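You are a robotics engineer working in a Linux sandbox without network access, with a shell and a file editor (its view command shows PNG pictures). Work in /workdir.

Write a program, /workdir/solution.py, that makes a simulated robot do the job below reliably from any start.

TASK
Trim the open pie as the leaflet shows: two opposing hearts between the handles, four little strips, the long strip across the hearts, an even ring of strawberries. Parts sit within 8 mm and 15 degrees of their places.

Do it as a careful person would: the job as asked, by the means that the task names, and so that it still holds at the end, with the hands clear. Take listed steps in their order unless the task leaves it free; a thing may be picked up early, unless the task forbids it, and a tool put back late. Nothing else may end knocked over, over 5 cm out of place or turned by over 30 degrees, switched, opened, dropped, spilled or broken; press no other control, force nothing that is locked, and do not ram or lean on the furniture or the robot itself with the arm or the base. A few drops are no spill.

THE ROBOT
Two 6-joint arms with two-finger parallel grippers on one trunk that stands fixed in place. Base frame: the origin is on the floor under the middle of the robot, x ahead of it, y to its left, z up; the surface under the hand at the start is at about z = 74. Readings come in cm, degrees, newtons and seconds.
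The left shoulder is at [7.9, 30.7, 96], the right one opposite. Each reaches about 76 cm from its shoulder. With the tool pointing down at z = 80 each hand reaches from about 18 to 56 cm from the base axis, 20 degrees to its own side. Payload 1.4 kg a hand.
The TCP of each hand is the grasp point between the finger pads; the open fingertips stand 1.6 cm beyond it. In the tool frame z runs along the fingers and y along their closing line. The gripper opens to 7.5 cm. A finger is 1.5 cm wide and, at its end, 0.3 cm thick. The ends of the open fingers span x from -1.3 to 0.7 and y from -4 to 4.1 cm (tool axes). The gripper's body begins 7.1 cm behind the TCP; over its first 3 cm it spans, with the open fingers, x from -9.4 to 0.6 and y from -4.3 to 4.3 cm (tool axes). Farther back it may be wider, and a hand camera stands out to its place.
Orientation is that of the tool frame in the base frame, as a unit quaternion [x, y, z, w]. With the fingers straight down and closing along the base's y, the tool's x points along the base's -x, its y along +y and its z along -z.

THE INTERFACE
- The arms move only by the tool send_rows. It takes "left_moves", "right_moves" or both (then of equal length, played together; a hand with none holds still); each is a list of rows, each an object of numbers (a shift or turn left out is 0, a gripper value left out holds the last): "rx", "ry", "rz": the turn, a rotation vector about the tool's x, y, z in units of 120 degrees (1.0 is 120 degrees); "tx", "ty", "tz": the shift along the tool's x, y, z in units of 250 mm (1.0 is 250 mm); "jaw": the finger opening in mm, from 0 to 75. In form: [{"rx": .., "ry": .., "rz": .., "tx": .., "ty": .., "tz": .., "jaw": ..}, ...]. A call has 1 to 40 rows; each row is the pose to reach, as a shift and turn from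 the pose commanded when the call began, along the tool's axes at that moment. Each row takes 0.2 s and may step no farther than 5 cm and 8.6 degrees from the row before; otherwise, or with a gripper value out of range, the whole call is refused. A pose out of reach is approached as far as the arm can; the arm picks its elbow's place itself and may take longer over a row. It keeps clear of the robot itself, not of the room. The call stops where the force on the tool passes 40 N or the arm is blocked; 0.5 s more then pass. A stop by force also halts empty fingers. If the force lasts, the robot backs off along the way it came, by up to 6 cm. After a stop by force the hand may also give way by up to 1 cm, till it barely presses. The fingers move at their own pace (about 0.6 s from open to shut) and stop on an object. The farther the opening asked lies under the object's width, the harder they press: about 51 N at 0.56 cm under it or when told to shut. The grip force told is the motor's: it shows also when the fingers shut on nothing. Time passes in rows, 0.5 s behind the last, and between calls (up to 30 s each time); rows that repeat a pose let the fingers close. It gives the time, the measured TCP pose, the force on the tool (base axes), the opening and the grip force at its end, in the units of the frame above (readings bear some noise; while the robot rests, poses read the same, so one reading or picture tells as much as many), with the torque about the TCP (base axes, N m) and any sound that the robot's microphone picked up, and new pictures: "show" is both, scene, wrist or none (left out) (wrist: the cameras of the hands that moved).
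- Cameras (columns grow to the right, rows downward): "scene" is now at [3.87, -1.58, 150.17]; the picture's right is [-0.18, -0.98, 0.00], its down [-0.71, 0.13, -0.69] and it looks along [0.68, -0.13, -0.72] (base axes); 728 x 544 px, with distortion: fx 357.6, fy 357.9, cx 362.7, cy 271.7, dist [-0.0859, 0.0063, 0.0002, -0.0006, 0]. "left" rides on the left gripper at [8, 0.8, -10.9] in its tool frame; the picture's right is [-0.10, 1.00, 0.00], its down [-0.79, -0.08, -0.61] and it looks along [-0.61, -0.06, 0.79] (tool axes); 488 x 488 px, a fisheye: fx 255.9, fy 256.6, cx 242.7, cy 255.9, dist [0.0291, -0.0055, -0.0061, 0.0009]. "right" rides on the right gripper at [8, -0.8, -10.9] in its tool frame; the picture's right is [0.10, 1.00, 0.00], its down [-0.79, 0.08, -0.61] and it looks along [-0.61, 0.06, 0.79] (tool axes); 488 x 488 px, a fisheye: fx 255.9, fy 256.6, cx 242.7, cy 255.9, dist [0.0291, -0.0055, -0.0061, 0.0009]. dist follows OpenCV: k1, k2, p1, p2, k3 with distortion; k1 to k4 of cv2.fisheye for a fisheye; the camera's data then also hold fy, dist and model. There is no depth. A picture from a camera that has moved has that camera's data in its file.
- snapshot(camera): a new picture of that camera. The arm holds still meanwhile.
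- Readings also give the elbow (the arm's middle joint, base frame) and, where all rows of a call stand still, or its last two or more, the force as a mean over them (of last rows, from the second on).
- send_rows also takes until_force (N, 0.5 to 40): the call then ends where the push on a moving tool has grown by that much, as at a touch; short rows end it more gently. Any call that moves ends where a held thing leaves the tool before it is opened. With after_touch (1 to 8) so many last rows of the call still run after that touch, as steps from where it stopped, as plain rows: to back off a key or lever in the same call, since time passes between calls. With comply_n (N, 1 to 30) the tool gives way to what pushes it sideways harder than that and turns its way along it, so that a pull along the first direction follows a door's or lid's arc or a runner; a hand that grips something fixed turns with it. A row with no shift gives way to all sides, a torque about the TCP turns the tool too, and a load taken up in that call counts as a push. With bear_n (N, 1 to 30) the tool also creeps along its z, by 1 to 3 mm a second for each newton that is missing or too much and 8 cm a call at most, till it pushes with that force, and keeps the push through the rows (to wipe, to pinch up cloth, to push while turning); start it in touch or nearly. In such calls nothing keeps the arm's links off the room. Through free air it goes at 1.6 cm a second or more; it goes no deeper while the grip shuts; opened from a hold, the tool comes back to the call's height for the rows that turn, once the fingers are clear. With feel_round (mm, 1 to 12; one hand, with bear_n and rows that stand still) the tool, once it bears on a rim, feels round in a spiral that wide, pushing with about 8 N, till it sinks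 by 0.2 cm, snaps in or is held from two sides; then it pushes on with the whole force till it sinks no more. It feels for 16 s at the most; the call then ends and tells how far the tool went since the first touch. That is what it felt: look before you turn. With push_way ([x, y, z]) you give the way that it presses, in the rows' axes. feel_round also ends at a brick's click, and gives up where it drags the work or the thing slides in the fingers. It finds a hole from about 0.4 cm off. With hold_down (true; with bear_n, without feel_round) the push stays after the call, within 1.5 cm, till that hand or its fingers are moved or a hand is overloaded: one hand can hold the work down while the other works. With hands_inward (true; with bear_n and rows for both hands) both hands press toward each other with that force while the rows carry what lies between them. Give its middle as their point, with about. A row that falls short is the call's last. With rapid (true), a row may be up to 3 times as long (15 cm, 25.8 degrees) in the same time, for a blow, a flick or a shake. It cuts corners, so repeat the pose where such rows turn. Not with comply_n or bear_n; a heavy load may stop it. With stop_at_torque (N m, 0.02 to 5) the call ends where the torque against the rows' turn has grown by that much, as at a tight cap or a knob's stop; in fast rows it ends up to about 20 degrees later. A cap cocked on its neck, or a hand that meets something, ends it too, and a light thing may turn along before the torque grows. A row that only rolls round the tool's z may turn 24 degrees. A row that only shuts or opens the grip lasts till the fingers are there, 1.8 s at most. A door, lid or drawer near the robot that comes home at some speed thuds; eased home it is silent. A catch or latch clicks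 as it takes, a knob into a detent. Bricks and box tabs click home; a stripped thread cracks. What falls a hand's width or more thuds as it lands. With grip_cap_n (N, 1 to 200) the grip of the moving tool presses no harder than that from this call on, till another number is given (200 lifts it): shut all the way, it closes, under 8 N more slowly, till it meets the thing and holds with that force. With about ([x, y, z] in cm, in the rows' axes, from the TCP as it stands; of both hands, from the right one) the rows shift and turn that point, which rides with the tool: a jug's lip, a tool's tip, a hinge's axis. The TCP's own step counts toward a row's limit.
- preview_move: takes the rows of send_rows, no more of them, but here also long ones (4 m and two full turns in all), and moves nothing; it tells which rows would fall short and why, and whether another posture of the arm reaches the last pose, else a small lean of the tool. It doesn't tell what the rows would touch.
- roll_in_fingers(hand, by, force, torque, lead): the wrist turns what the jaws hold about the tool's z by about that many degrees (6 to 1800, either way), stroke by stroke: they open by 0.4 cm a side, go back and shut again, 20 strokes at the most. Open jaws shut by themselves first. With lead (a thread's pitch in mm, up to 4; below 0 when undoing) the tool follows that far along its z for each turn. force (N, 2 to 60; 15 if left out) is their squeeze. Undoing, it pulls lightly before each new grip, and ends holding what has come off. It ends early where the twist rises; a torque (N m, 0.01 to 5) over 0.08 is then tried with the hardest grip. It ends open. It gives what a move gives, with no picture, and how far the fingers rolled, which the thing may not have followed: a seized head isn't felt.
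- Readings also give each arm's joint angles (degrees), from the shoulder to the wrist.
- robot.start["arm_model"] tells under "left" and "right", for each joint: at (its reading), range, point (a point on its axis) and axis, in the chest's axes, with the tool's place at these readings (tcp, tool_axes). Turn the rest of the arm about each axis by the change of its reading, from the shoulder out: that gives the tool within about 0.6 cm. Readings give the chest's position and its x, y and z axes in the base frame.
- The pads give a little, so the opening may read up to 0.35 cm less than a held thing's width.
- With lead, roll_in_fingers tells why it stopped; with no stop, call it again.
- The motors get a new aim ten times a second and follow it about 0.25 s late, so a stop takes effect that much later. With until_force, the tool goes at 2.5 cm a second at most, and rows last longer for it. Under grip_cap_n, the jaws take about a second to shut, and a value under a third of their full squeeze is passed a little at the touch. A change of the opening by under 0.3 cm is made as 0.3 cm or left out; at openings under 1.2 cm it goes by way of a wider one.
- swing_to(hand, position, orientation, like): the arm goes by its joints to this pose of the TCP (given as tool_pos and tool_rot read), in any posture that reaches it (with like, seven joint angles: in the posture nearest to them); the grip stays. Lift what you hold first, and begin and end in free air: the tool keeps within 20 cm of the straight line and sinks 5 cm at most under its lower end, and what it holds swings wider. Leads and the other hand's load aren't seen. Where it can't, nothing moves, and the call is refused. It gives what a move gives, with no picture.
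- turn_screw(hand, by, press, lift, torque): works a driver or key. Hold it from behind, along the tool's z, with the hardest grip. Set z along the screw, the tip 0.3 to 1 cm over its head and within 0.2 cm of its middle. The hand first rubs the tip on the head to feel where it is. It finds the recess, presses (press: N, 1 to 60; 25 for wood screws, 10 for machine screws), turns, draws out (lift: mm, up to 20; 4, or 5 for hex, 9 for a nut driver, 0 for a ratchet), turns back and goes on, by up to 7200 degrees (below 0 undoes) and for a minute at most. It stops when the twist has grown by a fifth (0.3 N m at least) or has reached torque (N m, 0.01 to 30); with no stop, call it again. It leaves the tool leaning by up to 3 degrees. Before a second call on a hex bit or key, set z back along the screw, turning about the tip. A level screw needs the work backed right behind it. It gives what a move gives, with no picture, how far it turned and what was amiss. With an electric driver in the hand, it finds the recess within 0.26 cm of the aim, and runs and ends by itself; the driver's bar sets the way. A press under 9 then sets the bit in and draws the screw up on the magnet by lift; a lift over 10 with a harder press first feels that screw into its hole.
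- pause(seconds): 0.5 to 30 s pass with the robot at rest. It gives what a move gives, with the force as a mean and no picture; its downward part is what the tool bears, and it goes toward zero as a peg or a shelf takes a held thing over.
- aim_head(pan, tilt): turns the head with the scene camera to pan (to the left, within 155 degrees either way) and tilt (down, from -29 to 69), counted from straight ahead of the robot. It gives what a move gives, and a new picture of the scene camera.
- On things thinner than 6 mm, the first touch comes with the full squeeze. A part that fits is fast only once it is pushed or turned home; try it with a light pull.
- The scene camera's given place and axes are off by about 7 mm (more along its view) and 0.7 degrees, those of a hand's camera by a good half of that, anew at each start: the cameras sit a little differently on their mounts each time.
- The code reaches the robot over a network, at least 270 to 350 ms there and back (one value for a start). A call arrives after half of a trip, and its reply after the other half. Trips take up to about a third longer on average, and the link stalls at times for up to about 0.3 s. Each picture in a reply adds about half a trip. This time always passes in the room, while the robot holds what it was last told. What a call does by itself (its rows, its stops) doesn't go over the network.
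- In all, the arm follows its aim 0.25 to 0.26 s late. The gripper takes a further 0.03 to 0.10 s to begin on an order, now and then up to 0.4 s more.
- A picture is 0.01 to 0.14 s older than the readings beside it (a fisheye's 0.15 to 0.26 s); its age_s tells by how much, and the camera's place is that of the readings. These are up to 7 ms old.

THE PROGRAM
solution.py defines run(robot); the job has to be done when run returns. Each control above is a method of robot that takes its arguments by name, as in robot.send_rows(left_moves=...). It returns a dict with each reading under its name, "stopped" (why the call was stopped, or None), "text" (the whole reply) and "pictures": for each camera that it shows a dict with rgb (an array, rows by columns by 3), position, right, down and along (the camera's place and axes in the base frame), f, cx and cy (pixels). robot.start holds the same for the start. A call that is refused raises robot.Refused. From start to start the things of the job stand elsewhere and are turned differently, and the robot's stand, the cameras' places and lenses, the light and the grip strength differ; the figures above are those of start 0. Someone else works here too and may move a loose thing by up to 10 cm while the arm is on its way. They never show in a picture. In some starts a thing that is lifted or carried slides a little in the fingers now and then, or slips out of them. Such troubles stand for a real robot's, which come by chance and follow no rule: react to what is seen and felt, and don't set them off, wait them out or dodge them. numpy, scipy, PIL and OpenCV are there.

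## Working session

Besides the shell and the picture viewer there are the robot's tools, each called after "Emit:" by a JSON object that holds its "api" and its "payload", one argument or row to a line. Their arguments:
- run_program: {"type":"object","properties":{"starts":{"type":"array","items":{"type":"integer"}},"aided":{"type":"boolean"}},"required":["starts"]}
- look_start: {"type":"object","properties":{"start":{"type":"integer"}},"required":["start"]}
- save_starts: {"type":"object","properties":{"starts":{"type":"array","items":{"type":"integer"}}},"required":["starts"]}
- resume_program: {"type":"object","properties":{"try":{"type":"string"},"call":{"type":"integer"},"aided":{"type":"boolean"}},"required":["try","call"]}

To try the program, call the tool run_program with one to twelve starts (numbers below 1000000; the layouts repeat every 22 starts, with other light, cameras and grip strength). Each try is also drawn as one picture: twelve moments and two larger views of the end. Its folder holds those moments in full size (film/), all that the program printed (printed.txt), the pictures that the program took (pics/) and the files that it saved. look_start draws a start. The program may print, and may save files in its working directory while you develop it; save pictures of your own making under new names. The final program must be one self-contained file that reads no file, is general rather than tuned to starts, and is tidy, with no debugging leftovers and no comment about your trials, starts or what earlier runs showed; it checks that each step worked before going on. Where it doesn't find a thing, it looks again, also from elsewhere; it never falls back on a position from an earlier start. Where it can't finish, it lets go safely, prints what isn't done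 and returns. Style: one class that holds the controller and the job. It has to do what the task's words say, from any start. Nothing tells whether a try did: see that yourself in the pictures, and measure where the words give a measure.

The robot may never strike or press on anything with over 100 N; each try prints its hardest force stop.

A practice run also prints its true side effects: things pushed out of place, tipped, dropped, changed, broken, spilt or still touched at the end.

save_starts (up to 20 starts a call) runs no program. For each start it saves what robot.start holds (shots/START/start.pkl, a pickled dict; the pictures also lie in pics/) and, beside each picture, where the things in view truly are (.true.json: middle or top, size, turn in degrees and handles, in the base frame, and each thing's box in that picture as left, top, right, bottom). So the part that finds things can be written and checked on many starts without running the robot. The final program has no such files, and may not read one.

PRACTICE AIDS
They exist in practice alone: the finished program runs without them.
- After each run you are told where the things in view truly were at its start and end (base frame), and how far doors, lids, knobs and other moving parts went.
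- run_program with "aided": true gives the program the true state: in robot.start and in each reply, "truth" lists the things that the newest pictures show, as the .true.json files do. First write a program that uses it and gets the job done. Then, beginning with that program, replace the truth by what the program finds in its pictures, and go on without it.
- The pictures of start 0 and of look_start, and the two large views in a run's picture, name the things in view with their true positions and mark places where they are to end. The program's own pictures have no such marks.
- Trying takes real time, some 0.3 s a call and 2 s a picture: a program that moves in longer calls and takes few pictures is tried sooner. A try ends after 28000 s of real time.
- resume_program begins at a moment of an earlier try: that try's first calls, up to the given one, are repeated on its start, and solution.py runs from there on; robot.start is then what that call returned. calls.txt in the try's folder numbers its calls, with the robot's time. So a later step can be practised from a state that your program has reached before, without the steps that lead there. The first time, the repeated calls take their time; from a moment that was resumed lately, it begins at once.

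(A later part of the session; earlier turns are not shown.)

Emit:
{"api": "run_program", "payload": {
  "starts": [0,1,2,3,4,5,6,7,8,9,10,11],
  "aided": true
}}

```text
start 0: the program ran to its end; ended at 1289 s after 497 calls; force stops 1, the hardest at 40 N; side effects: tart bit1 broken; picture: runs/029_start0/film.png
truly, at the start (base frame, cm): thick pastry heart middle [54.6, 26.0, 75.2], turned 99.0 degrees; thick pastry heart middle [51.4, 17.1, 75.2], turned -90.0 degrees; little pastry strip middle [44.4, 29.2, 75.2], turned -12.0 degrees; little pastry strip middle [43.7, 24.5, 75.2], turned -4.0 degrees; little pastry strip middle [42.0, 20.9, 75.2], turned -34.0 degrees; little pastry strip middle [42.4, 15.2, 75.2], turned -4.0 degrees; long pastry strip middle [45.2, 9.7, 75.2], turned -6.0 degrees; hulled strawberry middle [68.6, -54.0, 75.7], turned 51.0 degrees; hulled strawberry middle [37.2, -33.3, 75.7], turned -60.0 degrees; hulled strawberry middle [72.6, -48.3, 75.7], turned 127.0 degrees; hulled strawberry middle [49.0, -51.1, 76.5], turned 86.0 degrees; hulled strawberry middle [28.8, -32.9, 75.7], turned -19.0 degrees; hulled strawberry middle [48.7, -64.0, 75.7], turned 172.0 degrees; hulled strawberry middle [54.9, -43.3, 76.5], turned 178.0 degrees; hulled strawberry middle [71.7, -61.1, 75.7], turned 73.0 degrees; hulled strawberry middle [35.6, -21.1, 75.7], turned -87.0 degrees
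truly, at the end (base frame, cm): thick pastry heart middle [42.5, -13.7, 78.7], turned -89.0 degrees; thick pastry heart middle [42.5, -19.4, 78.7], turned 91.0 degrees; little pastry strip middle [37.8, -19.4, 78.7], turned -60.0 degrees; little pastry strip middle [37.5, -13.7, 78.7], turned -119.0 degrees; little pastry strip middle [47.4, -13.6, 78.7], turned -59.0 degrees; little pastry strip middle [47.4, -19.0, 78.7], turned -117.0 degrees; long pastry strip middle [42.4, -16.2, 79.5], turned 91.0 degrees; hulled strawberry middle [37.4, -24.0, 80.0], turned 114.0 degrees; hulled strawberry middle [42.6, -25.4, 80.0], turned -59.0 degrees; hulled strawberry middle [34.1, -19.5, 80.0], turned 97.0 degrees; hulled strawberry middle [51.2, -13.2, 80.0], turned 162.0 degrees; hulled strawberry middle [48.0, -23.6, 80.0], turned -78.0 degrees; hulled strawberry middle [42.4, -7.4, 80.0], turned 143.0 degrees; hulled strawberry middle [47.5, -8.9, 80.0], turned -76.0 degrees; hulled strawberry middle [33.6, -13.6, 80.0], turned 44.0 degrees; hulled strawberry middle [51.1, -19.1, 80.0], turned -117.0 degrees
Trouble: stopped in row 8 (right hand): the arm was blocked (hand on something outside); the commanded pose is
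Trouble: the hand fell short of its aim
Trouble: stopped in row 6 (right hand): the arm was blocked (hand on something outside); the commanded pose is
Trouble: a heart slipped out of the fingers
Trouble: stopped in row 1 (left hand): the held thing left the tool; the commanded pose is now the measured on
Trouble: the fingers did not get a little strip properly
Trouble: stopped in row 6 (right hand): the force on the tool passed its limit at 40 N (the readings are from 
The pie is trimmed.
real 1089 s, cpu 53 s

start 1: the program ran to its end; ended at 2200 s after 870 calls; force stops 0; side effects: tart heart1 broken; picture: runs/029_start1/film.png
truly, at the start (base frame, cm): thick pastry heart middle [54.3, 27.8, 75.2], turned -75.0 degrees; thick pastry heart middle [55.4, 21.5, 75.2], turned -158.0 degrees; little pastry strip middle [45.0, 24.9, 75.2], turned -137.0 degrees; little pastry strip middle [47.2, 22.3, 75.2], turned 27.0 degrees; little pastry strip middle [49.1, 18.0, 75.2], turned 19.0 degrees; little pastry strip middle [49.8, 13.9, 75.2], turned -122.0 degrees; long pastry strip middle [56.3, 10.5, 75.2], turned 25.0 degrees; hulled strawberry middle [48.8, -30.0, 75.2], turned 46.0 degrees; hulled strawberry middle [68.8, -54.7, 75.7], turned 19.0 degrees; hulled strawberry middle [36.8, -33.7, 75.7], turned -103.0 degrees; hulled strawberry middle [73.7, -33.9, 75.7], turned -175.0 degrees; hulled strawberry middle [42.0, -33.0, 75.7], turned -153.0 degrees; hulled strawberry middle [37.5, -26.4, 75.7], turned -39.0 degrees; hulled strawberry middle [51.6, -44.1, 76.5], turned 76.0 degrees; hulled strawberry middle [38.9, -47.5, 75.7], turned 132.0 degrees; hulled strawberry middle [69.2, -35.5, 75.2], turned -89.0 degrees
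truly, at the end (base frame, cm): thick pastry heart middle [47.9, -18.4, 78.7], turned 87.0 degrees; thick pastry heart middle [48.1, -12.6, 78.7], turned -94.0 degrees; little pastry strip middle [52.8, -13.0, 78.7], turned -64.0 degrees; little pastry strip middle [52.5, -18.5, 78.7], turned 58.0 degrees; little pastry strip middle [43.0, -18.1, 78.7], turned -62.0 degrees; little pastry strip middle [43.3, -12.7, 78.7], turned -121.0 degrees; long pastry strip middle [34.9, -46.7, 74.5], turned 130.0 degrees; hulled strawberry middle [42.2, -36.4, 75.7], turned 7.0 degrees; hulled strawberry middle [52.7, -40.0, 76.5], turned 43.0 degrees; hulled strawberry middle [42.6, -50.7, 75.7], turned -125.0 degrees; hulled strawberry middle [31.0, -8.7, 75.7], turned 119.0 degrees; hulled strawberry middle [31.1, 5.3, 75.7], turned -60.0 degrees; hulled strawberry middle [34.1, -41.5, 75.2], turned 159.0 degrees; hulled strawberry middle [34.7, 12.3, 75.7], turned 115.0 degrees; hulled strawberry middle [45.0, 5.2, 75.7], turned 171.0 degrees; hulled strawberry middle [35.0, -1.9, 75.7], turned 83.0 degrees
Trouble: stopped in row 9 (right hand): the held thing left the tool; the commanded pose is now the measured o
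Trouble: stopped in row 8 (right hand): the arm was blocked (hand on something outside); the commanded pose is
Trouble: stopped in row 1 (left hand): the held thing left the tool; the commanded pose is now the measured on
Trouble: stopped in row 1 (right hand): the held thing left the tool; the commanded pose is now the measured o
Trouble: the fingers did not get a long strip properly
Trouble: the fingers did not get a long strip properly
Trouble: the fingers did not get a long strip properly
Trouble: the fingers did not get a long strip properly
Trouble: the fingers did not get a long strip properly
Traceback (most recent call last):
real 1846 s, cpu 92 s

start 2: the program ran to its end; ended at 894 s after 322 calls; force stops 0; side effects: tart bit2 broken; picture: runs/029_start2/film.png
truly, at the start (base frame, cm): thick pastry heart middle [54.9, 43.0, 75.2], turned -112.0 degrees; thick pastry heart middle [51.2, 35.6, 75.2], turned -98.0 degrees; little pastry strip middle [46.0, 48.5, 75.2], turned -20.0 degrees; little pastry strip middle [44.7, 44.0, 75.2], turned -12.0 degrees; little pastry strip middle [43.4, 39.4, 75.2], turned -20.0 degrees; little pastry strip middle [42.0, 34.9, 75.2], turned -12.0 degrees; long pastry strip middle [44.1, 29.1, 75.2], turned -14.0 degrees; hulled strawberry middle [70.2, -23.6, 75.7], turned 51.0 degrees; hulled strawberry middle [58.3, -16.9, 76.5], turned -105.0 degrees; hulled strawberry middle [44.3, -8.1, 75.7], turned 87.0 degrees; hulled strawberry middle [39.7, -28.5, 75.7], turned 177.0 degrees; hulled strawberry middle [72.0, -18.4, 75.7], turned -178.0 degrees; hulled strawberry middle [57.5, -47.7, 75.7], turned 7.0 degrees; hulled strawberry middle [43.3, -38.9, 75.7], turned -131.0 degrees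; hulled strawberry middle [33.4, -22.1, 75.7], turned 68.0 degrees; hulled strawberry middle [50.3, -17.1, 76.5], turned 162.0 degrees
truly, at the end (base frame, cm): thick pastry heart middle [46.3, 2.5, 78.7], turned 91.0 degrees; thick pastry heart middle [46.1, 8.3, 78.7], turned -87.0 degrees; little pastry strip middle [41.3, 8.0, 78.7], turned -117.0 degrees; little pastry strip middle [41.5, 2.4, 78.7], turned -59.0 degrees; little pastry strip middle [51.1, 8.3, 78.7], turned -59.0 degrees; little pastry strip middle [51.1, 2.8, 78.7], turned -117.0 degrees; long pastry strip middle [46.3, 5.3, 79.5], turned -88.0 degrees; hulled strawberry middle [37.8, 2.3, 80.0], turned 38.0 degrees; hulled strawberry middle [46.5, -3.6, 80.0], turned -59.0 degrees; hulled strawberry middle [54.6, 8.5, 80.0], turned 134.0 degrees; hulled strawberry middle [46.4, 14.4, 80.0], turned 178.0 degrees; hulled strawberry middle [37.5, 7.9, 80.0], turned 154.0 degrees; hulled strawberry middle [40.9, 12.7, 80.0], turned 97.0 degrees; hulled strawberry middle [41.0, -2.1, 80.0], turned -10.0 degrees; hulled strawberry middle [55.0, 2.9, 80.0], turned 101.0 degrees; hulled strawberry middle [51.9, -1.5, 80.0], turned -151.0 degrees
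Trouble: stopped in row 8 (left hand): the arm was blocked (hand on something outside); the commanded pose is 
Trouble: a little strip slipped out of the fingers
The pie is trimmed.
real 776 s, cpu 37 s

start 3: the program ran to its end; ended at 1366 s after 639 calls; force stops 0; side effects: tart bit1 broken; tart bit2 broken; tart bit3 broken; picture: runs/029_start3/film.png
truly, at the start (base frame, cm): thick pastry heart middle [57.8, 35.4, 75.2], turned -117.0 degrees; thick pastry heart middle [55.0, 27.5, 75.2], turned -101.0 degrees; little pastry strip middle [50.5, 40.6, 75.2], turned -23.0 degrees; little pastry strip middle [48.9, 36.2, 75.2], turned -15.0 degrees; little pastry strip middle [47.4, 31.7, 75.2], turned -23.0 degrees; little pastry strip middle [45.8, 27.3, 75.2], turned -15.0 degrees; long pastry strip middle [45.5, 20.7, 75.2], turned 133.0 degrees; hulled strawberry middle [52.1, -44.5, 76.5], turned -139.0 degrees; hulled strawberry middle [71.8, -39.6, 75.7], turned 129.0 degrees; hulled strawberry middle [64.5, -40.4, 76.5], turned -166.0 degrees; hulled strawberry middle [72.3, -29.7, 75.7], turned -141.0 degrees; hulled strawberry middle [28.1, -29.7, 75.7], turned -14.0 degrees; hulled strawberry middle [49.7, -51.3, 75.7], turned -38.0 degrees; hulled strawberry middle [38.8, -46.8, 75.7], turned -65.0 degrees; hulled strawberry middle [61.2, -33.6, 76.5], turned -80.0 degrees; hulled strawberry middle [35.5, -38.4, 75.7], turned -142.0 degrees
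truly, at the end (base frame, cm): thick pastry heart middle [44.5, -8.1, 78.7], turned 91.0 degrees; thick pastry heart middle [44.5, -2.4, 78.7], turned -88.0 degrees; little pastry strip middle [49.4, -8.0, 78.7], turned -119.0 degrees; little pastry strip middle [48.9, 35.5, 75.2], turned -16.0 degrees; little pastry strip middle [49.5, -2.4, 78.7], turned -61.0 degrees; little pastry strip middle [39.6, -2.4, 78.7], turned -119.0 degrees; long pastry strip middle [46.4, 19.9, 75.2], turned 131.0 degrees; hulled strawberry middle [52.1, -44.5, 76.5], turned -139.0 degrees; hulled strawberry middle [71.8, -39.6, 75.7], turned 129.0 degrees; hulled strawberry middle [64.5, -40.4, 76.5], turned -166.0 degrees; hulled strawberry middle [72.3, -29.7, 75.7], turned -141.0 degrees; hulled strawberry middle [28.1, -29.7, 75.7], turned -14.0 degrees; hulled strawberry middle [49.7, -51.3, 75.7], turned -38.0 degrees; hulled strawberry middle [38.8, -46.8, 75.7], turned -65.0 degrees; hulled strawberry middle [61.2, -33.6, 76.5], turned -80.0 degrees; hulled strawberry middle [35.5, -38.4, 75.7], turned -142.0 degrees
operly
Trouble: the fingers did not get a little strip properly
Trouble: the fingers did not get a little strip properly
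Trouble: the fingers did not get a little strip properly
Trouble: the fingers did not get a little strip properly
Trouble: the fingers did not get a little strip properly
Trouble: the fingers did not get a little strip properly
Trouble: the fingers did not get a little strip properly
Trouble: the fingers did not get a little strip properly
Trouble: the fingers did not get a little strip properly
Trouble: the fingers did not get a little strip properly
Trouble: the fingers did not get a little strip properly
Trouble: a little strip slipped out of the fingers
Trouble: a little strip slipped out of the fingers
Trouble: the fingers did not get a little strip properly
Trouble: a little strip slipped out of the fingers
Traceback (most recent call last):
real 1094 s, cpu 52 s

start 4: the program ran to its end; ended at 1247 s after 457 calls; force stops 0; side effects: none; picture: runs/029_start4/film.png
truly, at the start (base frame, cm): thick pastry heart middle [63.2, 25.5, 75.2], turned -111.0 degrees; thick pastry heart middle [62.4, 15.6, 75.2], turned 71.0 degrees; little pastry strip middle [55.3, 29.9, 75.2], turned -17.0 degrees; little pastry strip middle [54.3, 25.3, 75.2], turned -9.0 degrees; little pastry strip middle [53.2, 20.7, 75.2], turned -17.0 degrees; little pastry strip middle [52.2, 16.1, 75.2], turned -9.0 degrees; long pastry strip middle [54.6, 10.5, 75.2], turned -11.0 degrees; hulled strawberry middle [51.2, -57.4, 76.5], turned 70.0 degrees; hulled strawberry middle [71.4, -38.2, 75.7], turned -154.0 degrees; hulled strawberry middle [43.8, -51.9, 75.2], turned -111.0 degrees; hulled strawberry middle [38.5, -65.3, 75.7], turned -141.0 degrees; hulled strawberry middle [58.8, -49.2, 76.5], turned -29.0 degrees; hulled strawberry middle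 [76.6, -40.5, 75.7], turned 167.0 degrees; hulled strawberry middle [43.9, -19.8, 75.7], turned 120.0 degrees; hulled strawberry middle [64.0, -64.2, 75.7], turned -142.0 degrees; hulled strawberry middle [36.9, -46.4, 75.7], turned 12.0 degrees
truly, at the end (base frame, cm): thick pastry heart middle [61.2, -12.5, 78.7], turned -86.0 degrees; thick pastry heart middle [61.0, -17.9, 78.7], turned 89.0 degrees; little pastry strip middle [65.8, -12.3, 78.7], turned -61.0 degrees; little pastry strip middle [56.1, -17.7, 78.7], turned 119.0 degrees; little pastry strip middle [65.7, -17.8, 78.7], turned -119.0 degrees; little pastry strip middle [56.0, -12.3, 78.7], turned 61.0 degrees; long pastry strip middle [61.0, -14.9, 79.5], turned 89.0 degrees; hulled strawberry middle [66.2, -22.2, 80.0], turned 83.0 degrees; hulled strawberry middle [55.7, -7.8, 80.0], turned -168.0 degrees; hulled strawberry middle [52.7, -12.2, 80.0], turned -120.0 degrees; hulled strawberry middle [61.0, -24.0, 80.0], turned -67.0 degrees; hulled strawberry middle [69.3, -18.1, 80.0], turned 0.0 degrees; hulled strawberry middle [52.7, -17.7, 80.0], turned -162.0 degrees; hulled strawberry middle [69.6, -12.3, 80.0], turned 120.0 degrees; hulled strawberry middle [55.5, -22.2, 80.0], turned -66.0 degrees; hulled strawberry middle [61.1, -6.0, 80.0], turned 116.0 degrees
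Trouble: a pose was out of reach
Trouble: a pose was out of reach
Trouble: it found no way there; nothing moved
Trouble: it found no way there; nothing moved
Trouble: it found no way there; nothing moved
Trouble: it found no way there; nothing moved
Trouble: it found no way there; nothing moved
Trouble: it found no way there; nothing moved
Trouble: it found no way there; nothing moved
Trouble: it found no way there; nothing moved
Trouble: it found no way there; nothing moved
Trouble: it found no way there; nothing moved
Trouble: it found no way there; nothing moved
Trouble: it found no way there; nothing moved
Trouble: it found no way there; nothing moved
Trouble: a pose was out of reach
Trouble: a pose was out of reach
Trouble: a berry is not where it was
The pie is trimmed.
real 1036 s, cpu 51 s

start 5: the program ran to its end; ended at 1508 s after 494 calls; force stops 0; side effects: tart band broken; picture: runs/029_start5/film.png
truly, at the start (base frame, cm): thick pastry heart middle [48.6, 7.5, 75.2], turned 11.0 degrees; thick pastry heart middle [44.6, -1.0, 75.2], turned 46.0 degrees; little pastry strip middle [39.4, 11.7, 75.2], turned -13.0 degrees; little pastry strip middle [38.7, 7.1, 75.2], turned -5.0 degrees; little pastry strip middle [37.9, 2.4, 75.2], turned -13.0 degrees; little pastry strip middle [37.1, -2.2, 75.2], turned -5.0 degrees; long pastry strip middle [38.7, -9.4, 75.2], turned -13.0 degrees; hulled strawberry middle [55.0, -69.5, 76.5], turned -40.0 degrees; hulled strawberry middle [64.1, -60.5, 75.7], turned 109.0 degrees; hulled strawberry middle [26.5, -46.2, 75.7], turned -25.0 degrees; hulled strawberry middle [44.4, -78.7, 75.7], turned 143.0 degrees; hulled strawberry middle [64.6, -77.1, 75.7], turned -73.0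 degrees; hulled strawberry middle [73.1, -50.6, 75.7], turned -103.0 degrees; hulled strawberry middle [24.8, -59.4, 75.7], turned 127.0 degrees; hulled strawberry middle [56.2, -60.9, 76.5], turned -114.0 degrees; hulled strawberry middle [37.7, -39.3, 75.7], turned 112.0 degrees
truly, at the end (base frame, cm): thick pastry heart middle [56.0, -27.3, 78.7], turned -88.0 degrees; thick pastry heart middle [55.9, -32.9, 78.7], turned 90.0 degrees; little pastry strip middle [51.0, -27.1, 78.7], turned -119.0 degrees; little pastry strip middle [51.1, -32.7, 78.7], turned -61.0 degrees; little pastry strip middle [60.8, -27.4, 78.7], turned -61.0 degrees; little pastry strip middle [60.7, -32.7, 78.7], turned -119.0 degrees; long pastry strip middle [38.3, -9.0, 75.2], turned -18.0 degrees; hulled strawberry middle [55.0, -69.5, 76.5], turned -40.0 degrees; hulled strawberry middle [64.1, -60.5, 75.7], turned 109.0 degrees; hulled strawberry middle [64.6, -77.1, 75.7], turned -73.0 degrees; hulled strawberry middle [73.1, -50.6, 75.7], turned -103.0 degrees; hulled strawberry middle [24.8, -59.4, 75.7], turned 127.0 degrees; hulled strawberry middle [56.2, -60.9, 76.5], turned -114.0 degrees; hulled strawberry middle [37.7, -39.3, 75.7], turned 112.0 degrees; red pastry board middle [43.6, 2.0, 74.4], turned -101.0 degrees; open strawberry pie middle [56.0, -30.0, 76.6], turned -90.0 degrees
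Trouble: the fingers did not get a long strip properly
Trouble: a long strip slipped out of the fingers
Trouble: a long strip slipped out of the fingers
Trouble: a long strip slipped out of the fingers
Trouble: the fingers did not get a long strip properly
Trouble: a long strip slipped out of the fingers
Trouble: a long strip slipped out of the fingers
Trouble: the fingers did not get a long strip properly
Trouble: the fingers did not get a long strip properly
Trouble: a long strip slipped out of the fingers
Trouble: the fingers did not get a long strip properly
Trouble: the fingers did not get a long strip properly
Trouble: a long strip slipped out of the fingers
Traceback (most recent call last):
real 1123 s, cpu 84 s

start 6: the program ran to its end; ended at 1023 s after 353 calls; force stops 0; side effects: tart berry4 broken; picture: runs/029_start6/film.png
truly, at the start (base frame, cm): thick pastry heart middle [57.4, 37.6, 75.2], turned -157.0 degrees; thick pastry heart middle [58.3, 28.4, 75.2], turned -87.0 degrees; little pastry strip middle [50.6, 39.9, 75.2], turned -9.0 degrees; little pastry strip middle [50.2, 35.2, 75.2], turned -1.0 degrees; little pastry strip middle [48.2, 32.1, 75.2], turned 0.0 degrees; little pastry strip middle [49.4, 25.9, 75.2], turned -1.0 degrees; long pastry strip middle [52.6, 20.6, 75.2], turned -3.0 degrees; hulled strawberry middle [53.9, -52.8, 75.7], turned 118.0 degrees; hulled strawberry middle [30.2, -37.5, 75.7], turned 61.0 degrees; hulled strawberry middle [32.5, -18.3, 75.7], turned -9.0 degrees; hulled strawberry middle [52.4, -42.4, 76.5], turned 147.0 degrees; hulled strawberry middle [76.8, -32.5, 75.7], turned -138.0 degrees; hulled strawberry middle [77.5, -26.8, 75.7], turned -138.0 degrees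; hulled strawberry middle [65.1, -27.6, 76.5], turned -54.0 degrees; hulled strawberry middle [39.9, -19.5, 75.7], turned -160.0 degrees; hulled strawberry middle [71.1, -36.5, 75.7], turned 151.0 degrees
truly, at the end (base frame, cm): thick pastry heart middle [46.1, -8.1, 78.7], turned 91.0 degrees; thick pastry heart middle [46.1, -2.5, 78.7], turned -86.0 degrees; little pastry strip middle [41.1, -2.7, 78.7], turned -119.0 degrees; little pastry strip middle [41.3, -8.3, 78.7], turned -61.0 degrees; little pastry strip middle [51.0, -2.7, 78.7], turned -61.0 degrees; little pastry strip middle [50.9, -8.1, 78.7], turned 61.0 degrees; long pastry strip middle [46.1, -5.4, 79.5], turned -90.0 degrees; hulled strawberry middle [46.0, 3.7, 80.0], turned 178.0 degrees; hulled strawberry middle [40.7, -12.7, 80.0], turned -179.0 degrees; hulled strawberry middle [51.3, 1.9, 80.0], turned 21.0 degrees; hulled strawberry middle [54.7, -8.1, 80.0], turned 148.0 degrees; hulled strawberry middle [37.4, -8.3, 80.0], turned -140.0 degrees; hulled strawberry middle [37.2, -2.6, 80.0], turned -152.0 degrees; hulled strawberry middle [54.5, -2.4, 80.0], turned -67.0 degrees; hulled strawberry middle [51.4, -12.7, 80.0], turned 111.0 degrees; hulled strawberry middle [40.8, 1.6, 80.0], turned 121.0 degrees
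Trouble: stopped in row 8 (left hand): the arm was blocked (hand on something outside); the commanded pose is 
Trouble: a little strip is not where it was
Trouble: a berry slipped out of the fingers
Trouble: a berry is not where it was
Trouble: a berry is not where it was
The pie is trimmed.
real 856 s, cpu 44 s

start 7: the program ran to its end; ended at 1003 s after 358 calls; force stops 0; side effects: none; picture: runs/029_start7/film.png
truly, at the start (base frame, cm): thick pastry heart middle [57.1, 29.7, 75.2], turned -47.0 degrees; thick pastry heart middle [54.3, 22.6, 75.2], turned -88.0 degrees; little pastry strip middle [46.9, 34.4, 75.2], turned -10.0 degrees; little pastry strip middle [46.4, 29.7, 75.2], turned -2.0 degrees; little pastry strip middle [44.6, 25.4, 75.2], turned 141.0 degrees; little pastry strip middle [45.3, 20.4, 75.2], turned -2.0 degrees; long pastry strip middle [48.4, 15.0, 75.2], turned -4.0 degrees; hulled strawberry middle [67.3, -51.7, 75.7], turned 14.0 degrees; hulled strawberry middle [77.7, -37.9, 75.7], turned -135.0 degrees; hulled strawberry middle [32.0, -52.6, 75.7], turned 6.0 degrees; hulled strawberry middle [74.4, -29.2, 75.7], turned 15.0 degrees; hulled strawberry middle [41.2, -51.6, 75.7], turned -8.0 degrees; hulled strawberry middle [57.6, -61.3, 75.7], turned -56.0 degrees; hulled strawberry middle [58.5, -30.0, 76.5], turned 92.0 degrees; hulled strawberry middle [49.4, -49.9, 76.5], turned 47.0 degrees; hulled strawberry middle [54.1, -35.7, 76.5], turned -156.0 degrees
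truly, at the end (base frame, cm): thick pastry heart middle [42.0, -13.8, 78.7], turned 95.0 degrees; thick pastry heart middle [42.1, -8.3, 78.7], turned -88.0 degrees; little pastry strip middle [37.1, -8.8, 78.7], turned -116.0 degrees; little pastry strip middle [37.2, -14.2, 78.7], turned -58.0 degrees; little pastry strip middle [47.0, -13.7, 78.7], turned 64.0 degrees; little pastry strip middle [46.8, -8.4, 78.7], turned -58.0 degrees; long pastry strip middle [42.0, -11.4, 79.5], turned -87.0 degrees; hulled strawberry middle [36.1, -4.4, 80.0], turned 1.0 degrees; hulled strawberry middle [32.9, -9.0, 80.0], turned -145.0 degrees; hulled strawberry middle [42.3, -20.3, 80.0], turned -52.0 degrees; hulled strawberry middle [33.8, -14.4, 80.0], turned -28.0 degrees; hulled strawberry middle [47.7, -18.3, 80.0], turned -36.0 degrees; hulled strawberry middle [37.1, -18.8, 80.0], turned 6.0 degrees; hulled strawberry middle [41.5, -2.2, 80.0], turned -57.0 degrees; hulled strawberry middle [47.0, -3.6, 80.0], turned 169.0 degrees; hulled strawberry middle [50.3, -8.0, 80.0], turned -93.0 degrees
Trouble: stopped in row 8 (right hand): the arm was blocked (hand on something outside); the commanded pose is
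Trouble: stopped in row 6 (right hand): the arm was blocked (hand on something outside); the commanded pose is
The pie is trimmed.
real 838 s, cpu 34 s

start 8: the program ran to its end; ended at 702 s after 249 calls; force stops 0; side effects: tart bit3 broken; picture: runs/029_start8/film.png
truly, at the start (base frame, cm): thick pastry heart middle [43.6, 2.8, 75.2], turned -124.0 degrees; thick pastry heart middle [39.9, -4.7, 75.2], turned -108.0 degrees; little pastry strip middle [37.6, 9.9, 75.2], turned -103.0 degrees; little pastry strip middle [34.8, 4.6, 75.2], turned -22.0 degrees; little pastry strip middle [32.8, 0.4, 75.2], turned -30.0 degrees; little pastry strip middle [30.7, -3.8, 75.2], turned -22.0 degrees; long pastry strip middle [31.8, -9.9, 75.2], turned -24.0 degrees; hulled strawberry middle [34.7, -44.8, 75.7], turned 77.0 degrees; hulled strawberry middle [33.6, -80.8, 75.7], turned 85.0 degrees; hulled strawberry middle [55.4, -54.4, 76.5], turned -61.0 degrees; hulled strawberry middle [26.7, -59.6, 75.7], turned -106.0 degrees; hulled strawberry middle [28.2, -34.6, 75.7], turned 51.0 degrees; hulled strawberry middle [61.2, -58.8, 75.7], turned 133.0 degrees; hulled strawberry middle [53.6, -74.5, 76.5], turned -28.0 degrees; hulled strawberry middle [28.8, -66.3, 75.7], turned 119.0 degrees; hulled strawberry middle [39.2, -57.8, 76.5], turned -96.0 degrees
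truly, at the end (base frame, cm): thick pastry heart middle [50.9, -37.8, 78.7], turned 91.0 degrees; thick pastry heart middle [51.0, -32.1, 78.7], turned -89.0 degrees; little pastry strip middle [46.1, -37.6, 78.7], turned -61.0 degrees; little pastry strip middle [46.1, -32.2, 78.7], turned -119.0 degrees; little pastry strip middle [55.7, -37.6, 78.7], turned -118.0 degrees; little pastry strip middle [55.8, -32.4, 78.7], turned -62.0 degrees; long pastry strip middle [51.2, -35.2, 79.5], turned -90.0 degrees; hulled strawberry middle [56.3, -27.8, 80.0], turned -134.0 degrees; hulled strawberry middle [45.6, -27.9, 80.0], turned 114.0 degrees; hulled strawberry middle [59.6, -32.1, 80.0], turned -16.0 degrees; hulled strawberry middle [56.2, -42.3, 80.0], turned -123.0 degrees; hulled strawberry middle [51.1, -25.9, 80.0], turned -160.0 degrees; hulled strawberry middle [45.7, -42.3, 80.0], turned 177.0 degrees; hulled strawberry middle [42.4, -37.8, 80.0], turned 30.0 degrees; hulled strawberry middle [50.9, -44.2, 80.0], turned 73.0 degrees; hulled strawberry middle [59.7, -37.9, 80.0], turned -111.0 degrees
Trouble: a little strip slipped out of the fingers
The pie is trimmed.
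real 636 s, cpu 32 s

start 9: the program ran to its end; ended at 1311 s after 480 calls; force stops 0; side effects: none; picture: runs/029_start9/film.png
truly, at the start (base frame, cm): thick pastry heart middle [62.0, 24.7, 75.2], turned -44.0 degrees; thick pastry heart middle [60.8, 15.6, 75.2], turned -79.0 degrees; little pastry strip middle [51.5, 25.9, 75.2], turned -1.0 degrees; little pastry strip middle [51.8, 21.3, 75.2], turned 7.0 degrees; little pastry strip middle [52.1, 16.6, 75.2], turned -1.0 degrees; little pastry strip middle [52.4, 11.9, 75.2], turned 7.0 degrees; long pastry strip middle [56.3, 7.1, 75.2], turned 5.0 degrees; hulled strawberry middle [51.6, -46.4, 76.5], turned -52.0 degrees; hulled strawberry middle [40.9, -40.5, 75.7], turned -170.0 degrees; hulled strawberry middle [38.1, -20.7, 75.7], turned 27.0 degrees; hulled strawberry middle [71.2, -55.3, 75.7], turned 48.0 degrees; hulled strawberry middle [79.3, -40.0, 75.7], turned -17.0 degrees; hulled strawberry middle [40.9, -29.6, 75.7], turned -18.0 degrees; hulled strawberry middle [61.3, -56.4, 76.5], turned -58.0 degrees; hulled strawberry middle [37.6, -58.4, 75.7], turned -76.0 degrees; hulled strawberry middle [43.5, -51.6, 75.2], turned -84.0 degrees
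truly, at the end (base frame, cm): thick pastry heart middle [47.7, -18.7, 78.7], turned 86.0 degrees; thick pastry heart middle [48.2, -13.0, 78.7], turned -93.0 degrees; little pastry strip middle [52.7, -18.9, 78.7], turned 57.0 degrees; little pastry strip middle [43.1, -18.2, 78.7], turned -65.0 degrees; little pastry strip middle [43.3, -12.9, 78.7], turned 57.0 degrees; little pastry strip middle [53.0, -13.3, 78.7], turned -64.0 degrees; long pastry strip middle [48.0, -15.7, 79.5], turned 86.0 degrees; hulled strawberry middle [56.4, -19.2, 80.0], turned -87.0 degrees; hulled strawberry middle [56.7, -13.4, 80.0], turned -145.0 degrees; hulled strawberry middle [53.9, -8.8, 80.0], turned 98.0 degrees; hulled strawberry middle [39.5, -12.4, 80.0], turned 45.0 degrees; hulled strawberry middle [39.5, -17.8, 80.0], turned 10.0 degrees; hulled strawberry middle [52.8, -23.4, 80.0], turned -95.0 degrees; hulled strawberry middle [47.3, -24.9, 80.0], turned 27.0 degrees; hulled strawberry middle [48.5, -6.6, 80.0], turned 85.0 degrees; hulled strawberry middle [43.1, -8.3, 80.0], turned -35.0 degrees
Trouble: stopped in row 8 (right hand): the arm was blocked (hand on something outside); the commanded pose is
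Trouble: a heart slipped out of the fingers
Trouble: a berry slipped out of the fingers
The pie is trimmed.
real 1096 s, cpu 48 s

start 10: the program ran to its end; ended at 1281 s after 480 calls; force stops 0; side effects: none; picture: runs/029_start10/film.png
truly, at the start (base frame, cm): thick pastry heart middle [55.4, 30.2, 75.2], turned -78.0 degrees; thick pastry heart middle [58.4, 22.4, 75.2], turned -62.0 degrees; little pastry strip middle [44.6, 30.6, 75.2], turned -54.0 degrees; little pastry strip middle [46.2, 25.2, 75.2], turned -75.0 degrees; little pastry strip middle [49.7, 20.8, 75.2], turned 16.0 degrees; little pastry strip middle [51.4, 16.3, 75.2], turned 24.0 degrees; long pastry strip middle [56.5, 12.9, 75.2], turned 22.0 degrees; hulled strawberry middle [75.5, -51.5, 75.7], turned 89.0 degrees; hulled strawberry middle [59.7, -60.2, 75.7], turned -48.0 degrees; hulled strawberry middle [78.3, -35.3, 75.7], turned 171.0 degrees; hulled strawberry middle [44.2, -39.7, 75.7], turned 23.0 degrees; hulled strawberry middle [43.9, -47.0, 75.7], turned 147.0 degrees; hulled strawberry middle [49.8, -6.4, 75.7], turned 87.0 degrees; hulled strawberry middle [65.5, -32.2, 76.5], turned 72.0 degrees; hulled strawberry middle [39.3, -21.3, 75.7], turned 168.0 degrees; hulled strawberry middle [46.7, -14.3, 75.7], turned 18.0 degrees
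truly, at the end (base frame, cm): thick pastry heart middle [42.8, -8.4, 78.7], turned 70.0 degrees; thick pastry heart middle [44.8, -3.1, 78.7], turned -110.0 degrees; little pastry strip middle [38.3, -6.5, 78.7], turned -80.0 degrees; little pastry strip middle [40.2, -1.7, 78.7], turned -140.0 degrees; little pastry strip middle [47.2, -10.0, 78.7], turned 40.0 degrees; little pastry strip middle [49.2, -5.0, 78.7], turned 99.0 degrees; long pastry strip middle [43.5, -6.1, 79.5], turned -111.0 degrees; hulled strawberry middle [34.6, -5.5, 80.0], turned -156.0 degrees; hulled strawberry middle [40.4, -14.2, 80.0], turned 36.0 degrees; hulled strawberry middle [36.0, -10.8, 80.0], turned -165.0 degrees; hulled strawberry middle [52.7, -6.3, 80.0], turned 32.0 degrees; hulled strawberry middle [46.9, 2.6, 80.0], turned -144.0 degrees; hulled strawberry middle [46.1, -14.5, 80.0], turned -84.0 degrees; hulled strawberry middle [50.9, -0.8, 80.0], turned 67.0 degrees; hulled strawberry middle [50.7, -11.6, 80.0], turned 85.0 degrees; hulled strawberry middle [41.1, 2.9, 80.0], turned 130.0 degrees
Trouble: stopped in row 8 (right hand): the arm was blocked (hand on something outside); the commanded pose is
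Trouble: the hand fell short of its aim
Trouble: stopped in row 6 (left hand): the arm was blocked (hand on something outside); the commanded pose is 
Trouble: stopped in row 4 (right hand): the held thing left the tool; the commanded pose is now the measured o
The pie is trimmed.
real 1084 s, cpu 47 s

start 11: the program ran to its end; ended at 1450 s after 554 calls; force stops 0; side effects: tart bit3 broken; picture: runs/029_start11/film.png
truly, at the start (base frame, cm): thick pastry heart middle [54.9, 36.0, 75.2], turned -93.0 degrees; thick pastry heart middle [55.7, 27.7, 75.2], turned -77.0 degrees; little pastry strip middle [46.1, 37.7, 75.2], turned 1.0 degrees; little pastry strip middle [46.5, 33.1, 75.2], turned 9.0 degrees; little pastry strip middle [46.9, 28.4, 75.2], turned 1.0 degrees; little pastry strip middle [47.3, 23.7, 75.2], turned 9.0 degrees; long pastry strip middle [51.4, 19.0, 75.2], turned 7.0 degrees; hulled strawberry middle [39.1, -42.9, 75.7], turned -18.0 degrees; hulled strawberry middle [77.0, -25.7, 75.7], turned -34.0 degrees; hulled strawberry middle [54.9, -35.2, 76.5], turned 167.0 degrees; hulled strawberry middle [69.7, -52.0, 75.2], turned 163.0 degrees; hulled strawberry middle [66.8, -32.5, 76.5], turned 36.0 degrees; hulled strawberry middle [55.5, -25.5, 76.5], turned -131.0 degrees; hulled strawberry middle [47.0, -40.6, 75.7], turned 65.0 degrees; hulled strawberry middle [78.6, -32.0, 75.7], turned 24.0 degrees; hulled strawberry middle [59.1, -53.1, 75.7], turned 180.0 degrees
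truly, at the end (base frame, cm): thick pastry heart middle [47.4, -8.6, 78.7], turned 89.0 degrees; thick pastry heart middle [47.4, -2.8, 78.7], turned -89.0 degrees; little pastry strip middle [52.4, -8.5, 78.7], turned -119.0 degrees; little pastry strip middle [42.7, -3.0, 78.7], turned 62.0 degrees; little pastry strip middle [52.3, -2.9, 78.7], turned -61.0 degrees; little pastry strip middle [42.7, -8.3, 78.7], turned 119.0 degrees; long pastry strip middle [47.6, -5.9, 79.5], turned -90.0 degrees; hulled strawberry middle [52.8, 1.4, 80.0], turned -33.0 degrees; hulled strawberry middle [38.8, -3.2, 80.0], turned -48.0 degrees; hulled strawberry middle [56.1, -3.0, 80.0], turned -178.0 degrees; hulled strawberry middle [39.0, -8.6, 80.0], turned 90.0 degrees; hulled strawberry middle [42.4, 1.4, 80.0], turned 6.0 degrees; hulled strawberry middle [47.4, 3.1, 80.0], turned -119.0 degrees; hulled strawberry middle [56.1, -8.5, 80.0], turned 123.0 degrees; hulled strawberry middle [42.3, -13.0, 80.0], turned 67.0 degrees; hulled strawberry middle [47.4, -15.0, 80.0], turned -106.0 degrees
pose is
Trouble: stopped in row 7 (right hand): the arm was blocked (hand on something outside); the commanded pose is
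Trouble: stopped in row 1 (right hand): the held thing left the tool; the commanded pose is now the measured o
Trouble: the fingers did not get a little strip properly
Trouble: the fingers did not get a little strip properly
Trouble: the fingers did not get a little strip properly
Trouble: the fingers did not get a little strip properly
Trouble: a little strip is not where it was
Trouble: a little strip is not where it was
Trouble: the fingers did not get a little strip properly
Trouble: the fingers did not get a little strip properly
Trouble: a little strip is not where it was
Trouble: stopped in row 5 (right hand): the held thing left the tool; the commanded pose is now the measured o
Trouble: a little strip is not where it was
The pie is trimmed.
real 1215 s, cpu 62 s
```

```bash
cd /workdir; for s in 0 2 8 ; do echo "== $s"; grep -E "PICK (heart|little|long)|grip|Trouble|PUT (heart|little|long)" runs/029_start$s/log.txt | awk '/PICK berry/{skip=1} {print}' | grep -v "grip True [0-9]*>[0-9]*/[0-9]* [0-9]*>[0-9]*/[0-9]*$" | cut -c1-190; done
```

```text
== 0
Trouble: stopped in row 8 (right hand): the arm was blocked (hand on something outside); the commanded pose is now the measured one
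Trouble: the hand fell short of its aim
Trouble: stopped in row 6 (right hand): the arm was blocked (hand on something outside); the commanded pose is now the measured one
 97 267.6 PICK heart0 left cost 2.4 at [55.35 26.33 75.21]  to [ 42.98 -18.16  78.7 ] tilt 39/38 slant -0.02 w 4.23 jaw 4.9 q [ 1. 44. 86. 21. 25. 33.]
106 287.6      grip True 554>435/10 435>374/50 3.98 1.1
Trouble: a heart slipped out of the fingers
109 295.3 PICK heart0 left cost 3.5 at [55.14 26.04 75.2 ]  to [ 42.98 -18.16  78.7 ] tilt 38/38 slant -0.00 w 4.23 jaw 4.9 q [-0. 44. 86. 20. 23. 32.]
116 310.0      grip True 547>439/1 439>394/17 3.94 1.9
Trouble: stopped in row 1 (left hand): the held thing left the tool; the commanded pose is now the measured one
124 328.0 PUT heart0 seen [55.46 36.45 74.4 ] yaw 150  off [-0.04 -0.05  0.  ]  true [54.5, 36.1, 74.4] yaw 150.0 tilt 0
124 328.0 PICK heart1 left cost 3.7 at [51.97 17.54 75.22]  to [31.   1.5 74.4] tilt 7/6 slant -0.01 w 4.23 jaw 4.9 q [-13.  61.  47.  71.  -4. -60.]
130 342.4      grip True 554>435/9 435>394/10 3.94 0.9
139 363.8 PUT heart1 seen [31.06  1.47 74.4 ] yaw 179  off [ 0.06 -0.03 -0.  ]  true [30.6, 0.8, 74.4] yaw 179.0 tilt 0
139 363.8 PICK heart1 right cost 0.5 at [31.06  1.47 74.4 ]  to [ 42.98 -18.16  78.7 ] tilt 2/2 slant -0.00 w 4.23 jaw 4.9 q [49. 54. 64. 66. -1.  8.]
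148 390.6      grip True 551>442/3 442>388/35 3.88 3.8
156 410.5 PUT heart1 seen [ 42.93 -17.81  78.69] yaw 90  off [-0.04  0.34 -0.01] miss 0 1.01 1 true [42.6, -18.3, 78.7] yaw 91.0 tilt 0
156 410.5 PICK heart1 right cost 0.1 at [ 42.93 -17.81  78.69]  to [ 42.88 -18.83  78.7 ] tilt 2/2 slant 0.00 w 4.23 jaw 4.9 q [ 22.  46.  68.  70.   0. -25.]
163 427.9      grip True 558>439/0 439>384/21 3.84 2.2
171 444.7 PUT heart1 seen [ 42.83 -18.87  78.7 ] yaw 89  off [-0.04 -0.04  0.  ] miss 0 0.08 1 true [42.5, -19.4, 78.7] yaw 91.0 tilt 0
171 444.7 PICK heart0 left cost 6.3 at [55.22 36.62 74.42]  to [34.5  5.  74.4] tilt 2/2 slant -0.00 w 4.23 jaw 4.9 q [ 3. 65. 42. 75.  3. 76.]
183 478.1      grip True 554>435/8 435>394/89 3.94 1.3
192 501.0 PUT heart0 seen [34.69  4.99 74.4 ] yaw -121  off [ 0.19 -0.01 -0.  ]  true [34.2, 4.3, 74.4] yaw -122.0 tilt 0
192 501.0 PICK heart0 right cost 2.6 at [34.69  4.99 74.4 ]  to [ 42.82 -13.03  78.7 ] tilt 2/2 slant -0.00 w 4.23 jaw 4.9 q [47. 58. 55. 68.  1. 32.]
203 531.8      grip True 493>435/1 435>388/25 3.88 2.1
211 549.9 PUT heart0 seen [ 42.84 -13.21  78.69] yaw -89  off [ 0.03 -0.18 -0.01] miss 1 0.17 0 true [42.5, -13.7, 78.7] yaw -89.0 tilt 0
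211 549.9 PICK little_strip2 right cost 1.9 at [43.07 15.71 75.21]  to [ 47.76 -18.64  78.7 ] tilt 34/34 slant -0.00 w 3.60 jaw 4.3 q [ 47.  65.  42.  46. -21. -32.]
217 563.7      grip True 490>377/2 377>333/17 3.33 1.8
223 581.1 PUT little_strip2 seen [ 47.69 -18.56  78.7 ] yaw -118  off [-0.07  0.08  0.  ] miss 2 0.13 1 true [47.4, -19.0, 78.7] yaw -117.0 tilt 0
223 581.1 PICK little_strip5 right cost 2.4 at [42.73 21.46 75.2 ]  to [ 47.71 -13.16  78.7 ] tilt 39/38 slant -0.01 w 3.60 jaw 4.3 q [54. 68. 40. 35. -1.  0.]
230 597.1      grip True 493>371/0 371>320/36 3.2 3.2
237 614.6 PUT little_strip5 seen [ 47.72 -13.21  78.7 ] yaw -60  off [ 0.02 -0.05 -0.  ] miss 4 0.06 1 true [47.4, -13.6, 78.7] yaw -59.0 tilt 0
237 614.6 PICK little_strip4 left cost 3.5 at [44.53 25.05 75.2 ]  to [ 38.02 -18.75  78.7 ] tilt 34/34 slant -0.00 w 1.40 jaw 2.1 q [ -8.  27. 117.   4.  -1.  -3.]
256 652.8      grip False 265>167/1 167>126/2 126>224/2 224>167/1 167>116/0 116>224/0 224>156/1 156>105/1 1.05 0.1
Trouble: the fingers did not get a little strip properly
258 656.8 PICK little_strip3 left cost 3.6 at [45.71 29.61 75.2 ]  to [ 38.01 -18.76  78.7 ] tilt 34/34 slant -0.00 w 1.40 jaw 2.1 q [  1.  29. 114.   6.   9.  12.]
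268 676.3      grip True 265>167/1 167>116/58 1.16 6.1
276 697.0 PUT little_strip3 seen [ 38.05 -18.86  78.69] yaw -60  off [ 0.04 -0.1  -0.01] miss 3 0.10 1 true [37.8, -19.4, 78.7] yaw -60.0 tilt 0
276 697.0 PICK little_strip4 left cost 3.0 at [44.94 25.16 75.17]  to [ 37.96 -13.27  78.7 ] tilt 22/22 slant -0.00 w 3.60 jaw 4.3 q [-11.  41.  86.  56. -21. -90.]
284 717.2      grip True 486>377/1 377>330/25 3.3 2.5
293 739.5 PUT little_strip4 UNSEEN [ 38.04 -13.21  78.7 ] yaw -118  off [0.08 0.06 0.  ] miss 5 0.09 0 true [37.5, -13.7, 78.7] yaw -119.0 tilt 0
293 739.5 PICK long_strip6 right cost 1.9 at [45.79 10.23 75.2 ]  to [ 42.86 -15.96  79.5 ] tilt 30/30 slant 0.00 w 1.10 jaw 1.8 q [49. 68. 34. 61. 24. 53.]
311 785.3      grip True 241>139/2 139>102/0 102>194/0 194>133/1 133>88/20 0.88 2.0
317 802.6 PUT long_strip6 UNSEEN [ 42.74 -15.89  79.5 ] yaw 91  off [-0.12  0.07  0.  ] miss 6 0.13 0 true [42.4, -16.2, 79.5] yaw 91.0 tilt 0
326 824.8      grip True 411>265/17 265>364/0 364>248/109 245>245/51
385 977.6      grip True 411>265/15 265>364/1 364>255/49 255>255/45
Trouble: stopped in row 6 (right hand): the force on the tool passed its limit at 40 N (the readings are from after the stop); the commanded pose is now the measured one
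== 2
Trouble: stopped in row 8 (left hand): the arm was blocked (hand on something outside); the commanded pose is now the measured one
 63 195.0 PICK heart1 left cost 0.7 at [52.42 35.3  75.16]  to [46.9   7.54 78.7 ] tilt 7/6 slant 0.00 w 4.23 jaw 4.9 q [ 5. 54. 61. 61.  5. 63.]
 73 218.9      grip True 552>434/5 434>372/41 3.89 2.8
 81 237.6 PUT heart1 seen [46.94  7.92 78.71] yaw -88  off [0.04 0.39 0.01] miss 1 0.12 1 true [46.1, 8.3, 78.7] yaw -87.0 tilt 0
 81 237.6 PICK heart0 left cost 1.5 at [56.08 42.75 75.24]  to [47.21  2.15 78.7 ] tilt 14/14 slant -0.01 w 4.23 jaw 4.9 q [14. 59. 51. 55. -4. -9.]
 87 251.7      grip True 547>437/0 437>391/23 3.91 2.4
 95 273.8 PUT heart0 seen [47.29  2.18 78.72] yaw 91  off [0.08 0.03 0.02] miss 0 0.09 1 true [46.3, 2.5, 78.7] yaw 91.0 tilt 0
 95 273.8 PICK little_strip5 left cost 1.6 at [43.22 34.66 75.21]  to [52.14  2.37 78.7 ] tilt 22/22 slant -0.00 w 3.60 jaw 4.3 q [  3.  32. 101.  41. -23. -71.]
102 294.7      grip True 492>372/0 372>319/25 3.19 3.0
110 315.2 PUT little_strip5 seen [52.05  2.39 78.7 ] yaw -118  off [-0.09  0.01  0.  ] miss 2 0.11 0 true [51.1, 2.8, 78.7] yaw -117.0 tilt 0
110 315.2 PICK little_strip2 left cost 1.6 at [44.58 39.16 75.18]  to [52.02  7.91 78.7 ] tilt 14/14 slant 0.00 w 3.60 jaw 4.3 q [ 14.  37.  92.  43. -13. -52.]
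116 330.8      grip True 490>370/1 370>326/1 3.29 0.9
Trouble: a little strip slipped out of the fingers
121 344.9 PICK little_strip3 left cost 1.0 at [45.92 43.68 75.2 ]  to [42.43  2.14 78.7 ] tilt 2/2 slant -0.00 w 3.60 jaw 4.3 q [ 23.  47.  74.  57.  -3. -51.]
127 359.0      grip True 487>379/0 379>317/29 3.17 3.1
133 375.8 PUT little_strip3 seen [42.38  2.11 78.71] yaw -60  off [-0.05 -0.02  0.01] miss 3 0.04 0 true [41.5, 2.4, 78.7] yaw -59.0 tilt 0
133 375.8 PICK little_strip4 left cost 0.9 at [47.26 48.17 75.25]  to [42.27  7.62 78.7 ] tilt 2/2 slant -0.00 w 3.60 jaw 4.3 q [ 27.  55.  60.  64.  -3. -39.]
139 390.7      grip True 487>379/2 379>317/25 3.17 2.9
145 407.8 PUT little_strip4 seen [42.28  7.61 78.71] yaw -118  off [ 0.01 -0.01  0.01] miss 5 0.01 0 true [41.3, 8.0, 78.7] yaw -117.0 tilt 0
145 407.8 PICK long_strip6 left cost 0.7 at [45.21 28.83 75.18]  to [47.22  5.   79.5 ] tilt 10/10 slant -0.01 w 1.10 jaw 1.8 q [-3. 38. 90. 42.  1. 15.]
151 420.8      grip True 238>146/1 146>98/30 0.98 2.5
157 437.1 PUT long_strip6 UNSEEN [47.24  4.97 79.5 ] yaw -88  off [ 0.02 -0.03  0.  ] miss 6 0.04 0 true [46.3, 5.3, 79.5] yaw -88.0 tilt 0
== 8
 21  96.5 PICK heart0 right cost 0.5 at [40.11 -4.31 75.2 ]  to [ 50.86 -31.9   78.7 ] tilt 2/2 slant 0.01 w 4.23 jaw 4.9 q [37. 50. 69. 56. -0.  8.]
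 28 116.9      grip True 550>439/1 439>394/28 3.94 2.4
 37 137.6 PUT heart0 seen [ 50.96 -31.89  78.71] yaw -90  off [0.09 0.01 0.01] miss 1 0.05 1 true [51.0, -32.1, 78.7] yaw -89.0 tilt 0
 37 137.6 PICK heart1 right cost 1.0 at [43.93  3.28 75.21]  to [ 50.84 -37.72  78.7 ] tilt 13/14 slant 0.01 w 4.23 jaw 4.9 q [ 43.  61.  46.  63. -11. -56.]
 43 152.1      grip True 554>436/12 436>381/35 3.81 3.4
 51 173.8 PUT heart1 seen [ 50.74 -37.64  78.72] yaw 90  off [-0.11  0.08  0.02] miss 0 0.12 0 true [50.9, -37.8, 78.7] yaw 91.0 tilt 0
 51 173.8 PICK little_strip5 right cost 1.2 at [30.95 -3.24 75.21]  to [ 55.78 -32.12  78.7 ] tilt 14/14 slant -0.01 w 3.60 jaw 4.3 q [ 49.  30. 104.  29.  -4. -18.]
 58 192.0      grip True 491>371/2 371>328/0 3.28 0.9
Trouble: a little strip slipped out of the fingers
 63 205.9 PICK little_strip2 right cost 1.4 at [33.06  0.98 75.22]  to [ 55.7  -37.62  78.7 ] tilt 15/14 slant -0.02 w 3.60 jaw 4.3 q [51. 37. 91. 33. -1. -8.]
 69 220.6      grip True 497>377/1 377>330/24 3.3 1.6
 76 239.0 PUT little_strip2 seen [ 55.62 -37.48  78.71] yaw -119  off [-0.09  0.14  0.01] miss 2 0.19 1 true [55.7, -37.6, 78.7] yaw -118.0 tilt 0
 76 239.0 PICK little_strip3 right cost 0.6 at [35.21  5.19 75.22]  to [ 46.05 -32.01  78.7 ] tilt 2/2 slant -0.01 w 3.60 jaw 4.3 q [ 54.  58.  52.  64.  -0. -14.]
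 83 256.1      grip True 490>371/7 371>334/20 3.34 1.8
 89 273.4 PUT little_strip3 seen [ 46.01 -31.93  78.71] yaw -120  off [-0.04  0.08  0.01] miss 5 0.08 0 true [46.1, -32.2, 78.7] yaw -119.0 tilt 0
 89 273.4 PICK little_strip4 right cost 1.4 at [38.48 10.42 75.  ]  to [ 45.97 -37.51  78.7 ] tilt 13/14 slant 0.01 w 3.60 jaw 4.3 q [52. 62. 43. 65. 11. 65.]
 96 290.3      grip True 493>374/0 374>317/35 3.17 3.2
104 310.6 PUT little_strip4 seen [ 45.92 -37.37  78.71] yaw -61  off [-0.04  0.14  0.01] miss 3 0.15 0 true [46.1, -37.6, 78.7] yaw -61.0 tilt 0
104 310.6 PICK long_strip6 right cost 0.8 at [31.94 -9.4  75.19]  to [ 50.88 -34.83  79.5 ] tilt 2/2 slant -0.01 w 1.10 jaw 1.8 q [ 32.  33. 101.  44.  -2.  57.]
110 324.6      grip True 237>147/0 147>99/25 0.99 2.9
117 342.8 PUT long_strip6 UNSEEN [ 51.03 -34.85  79.5 ] yaw -91  off [ 0.15 -0.02  0.  ] miss 6 0.16 0 true [51.2, -35.2, 79.5] yaw -90.0 tilt 0
```

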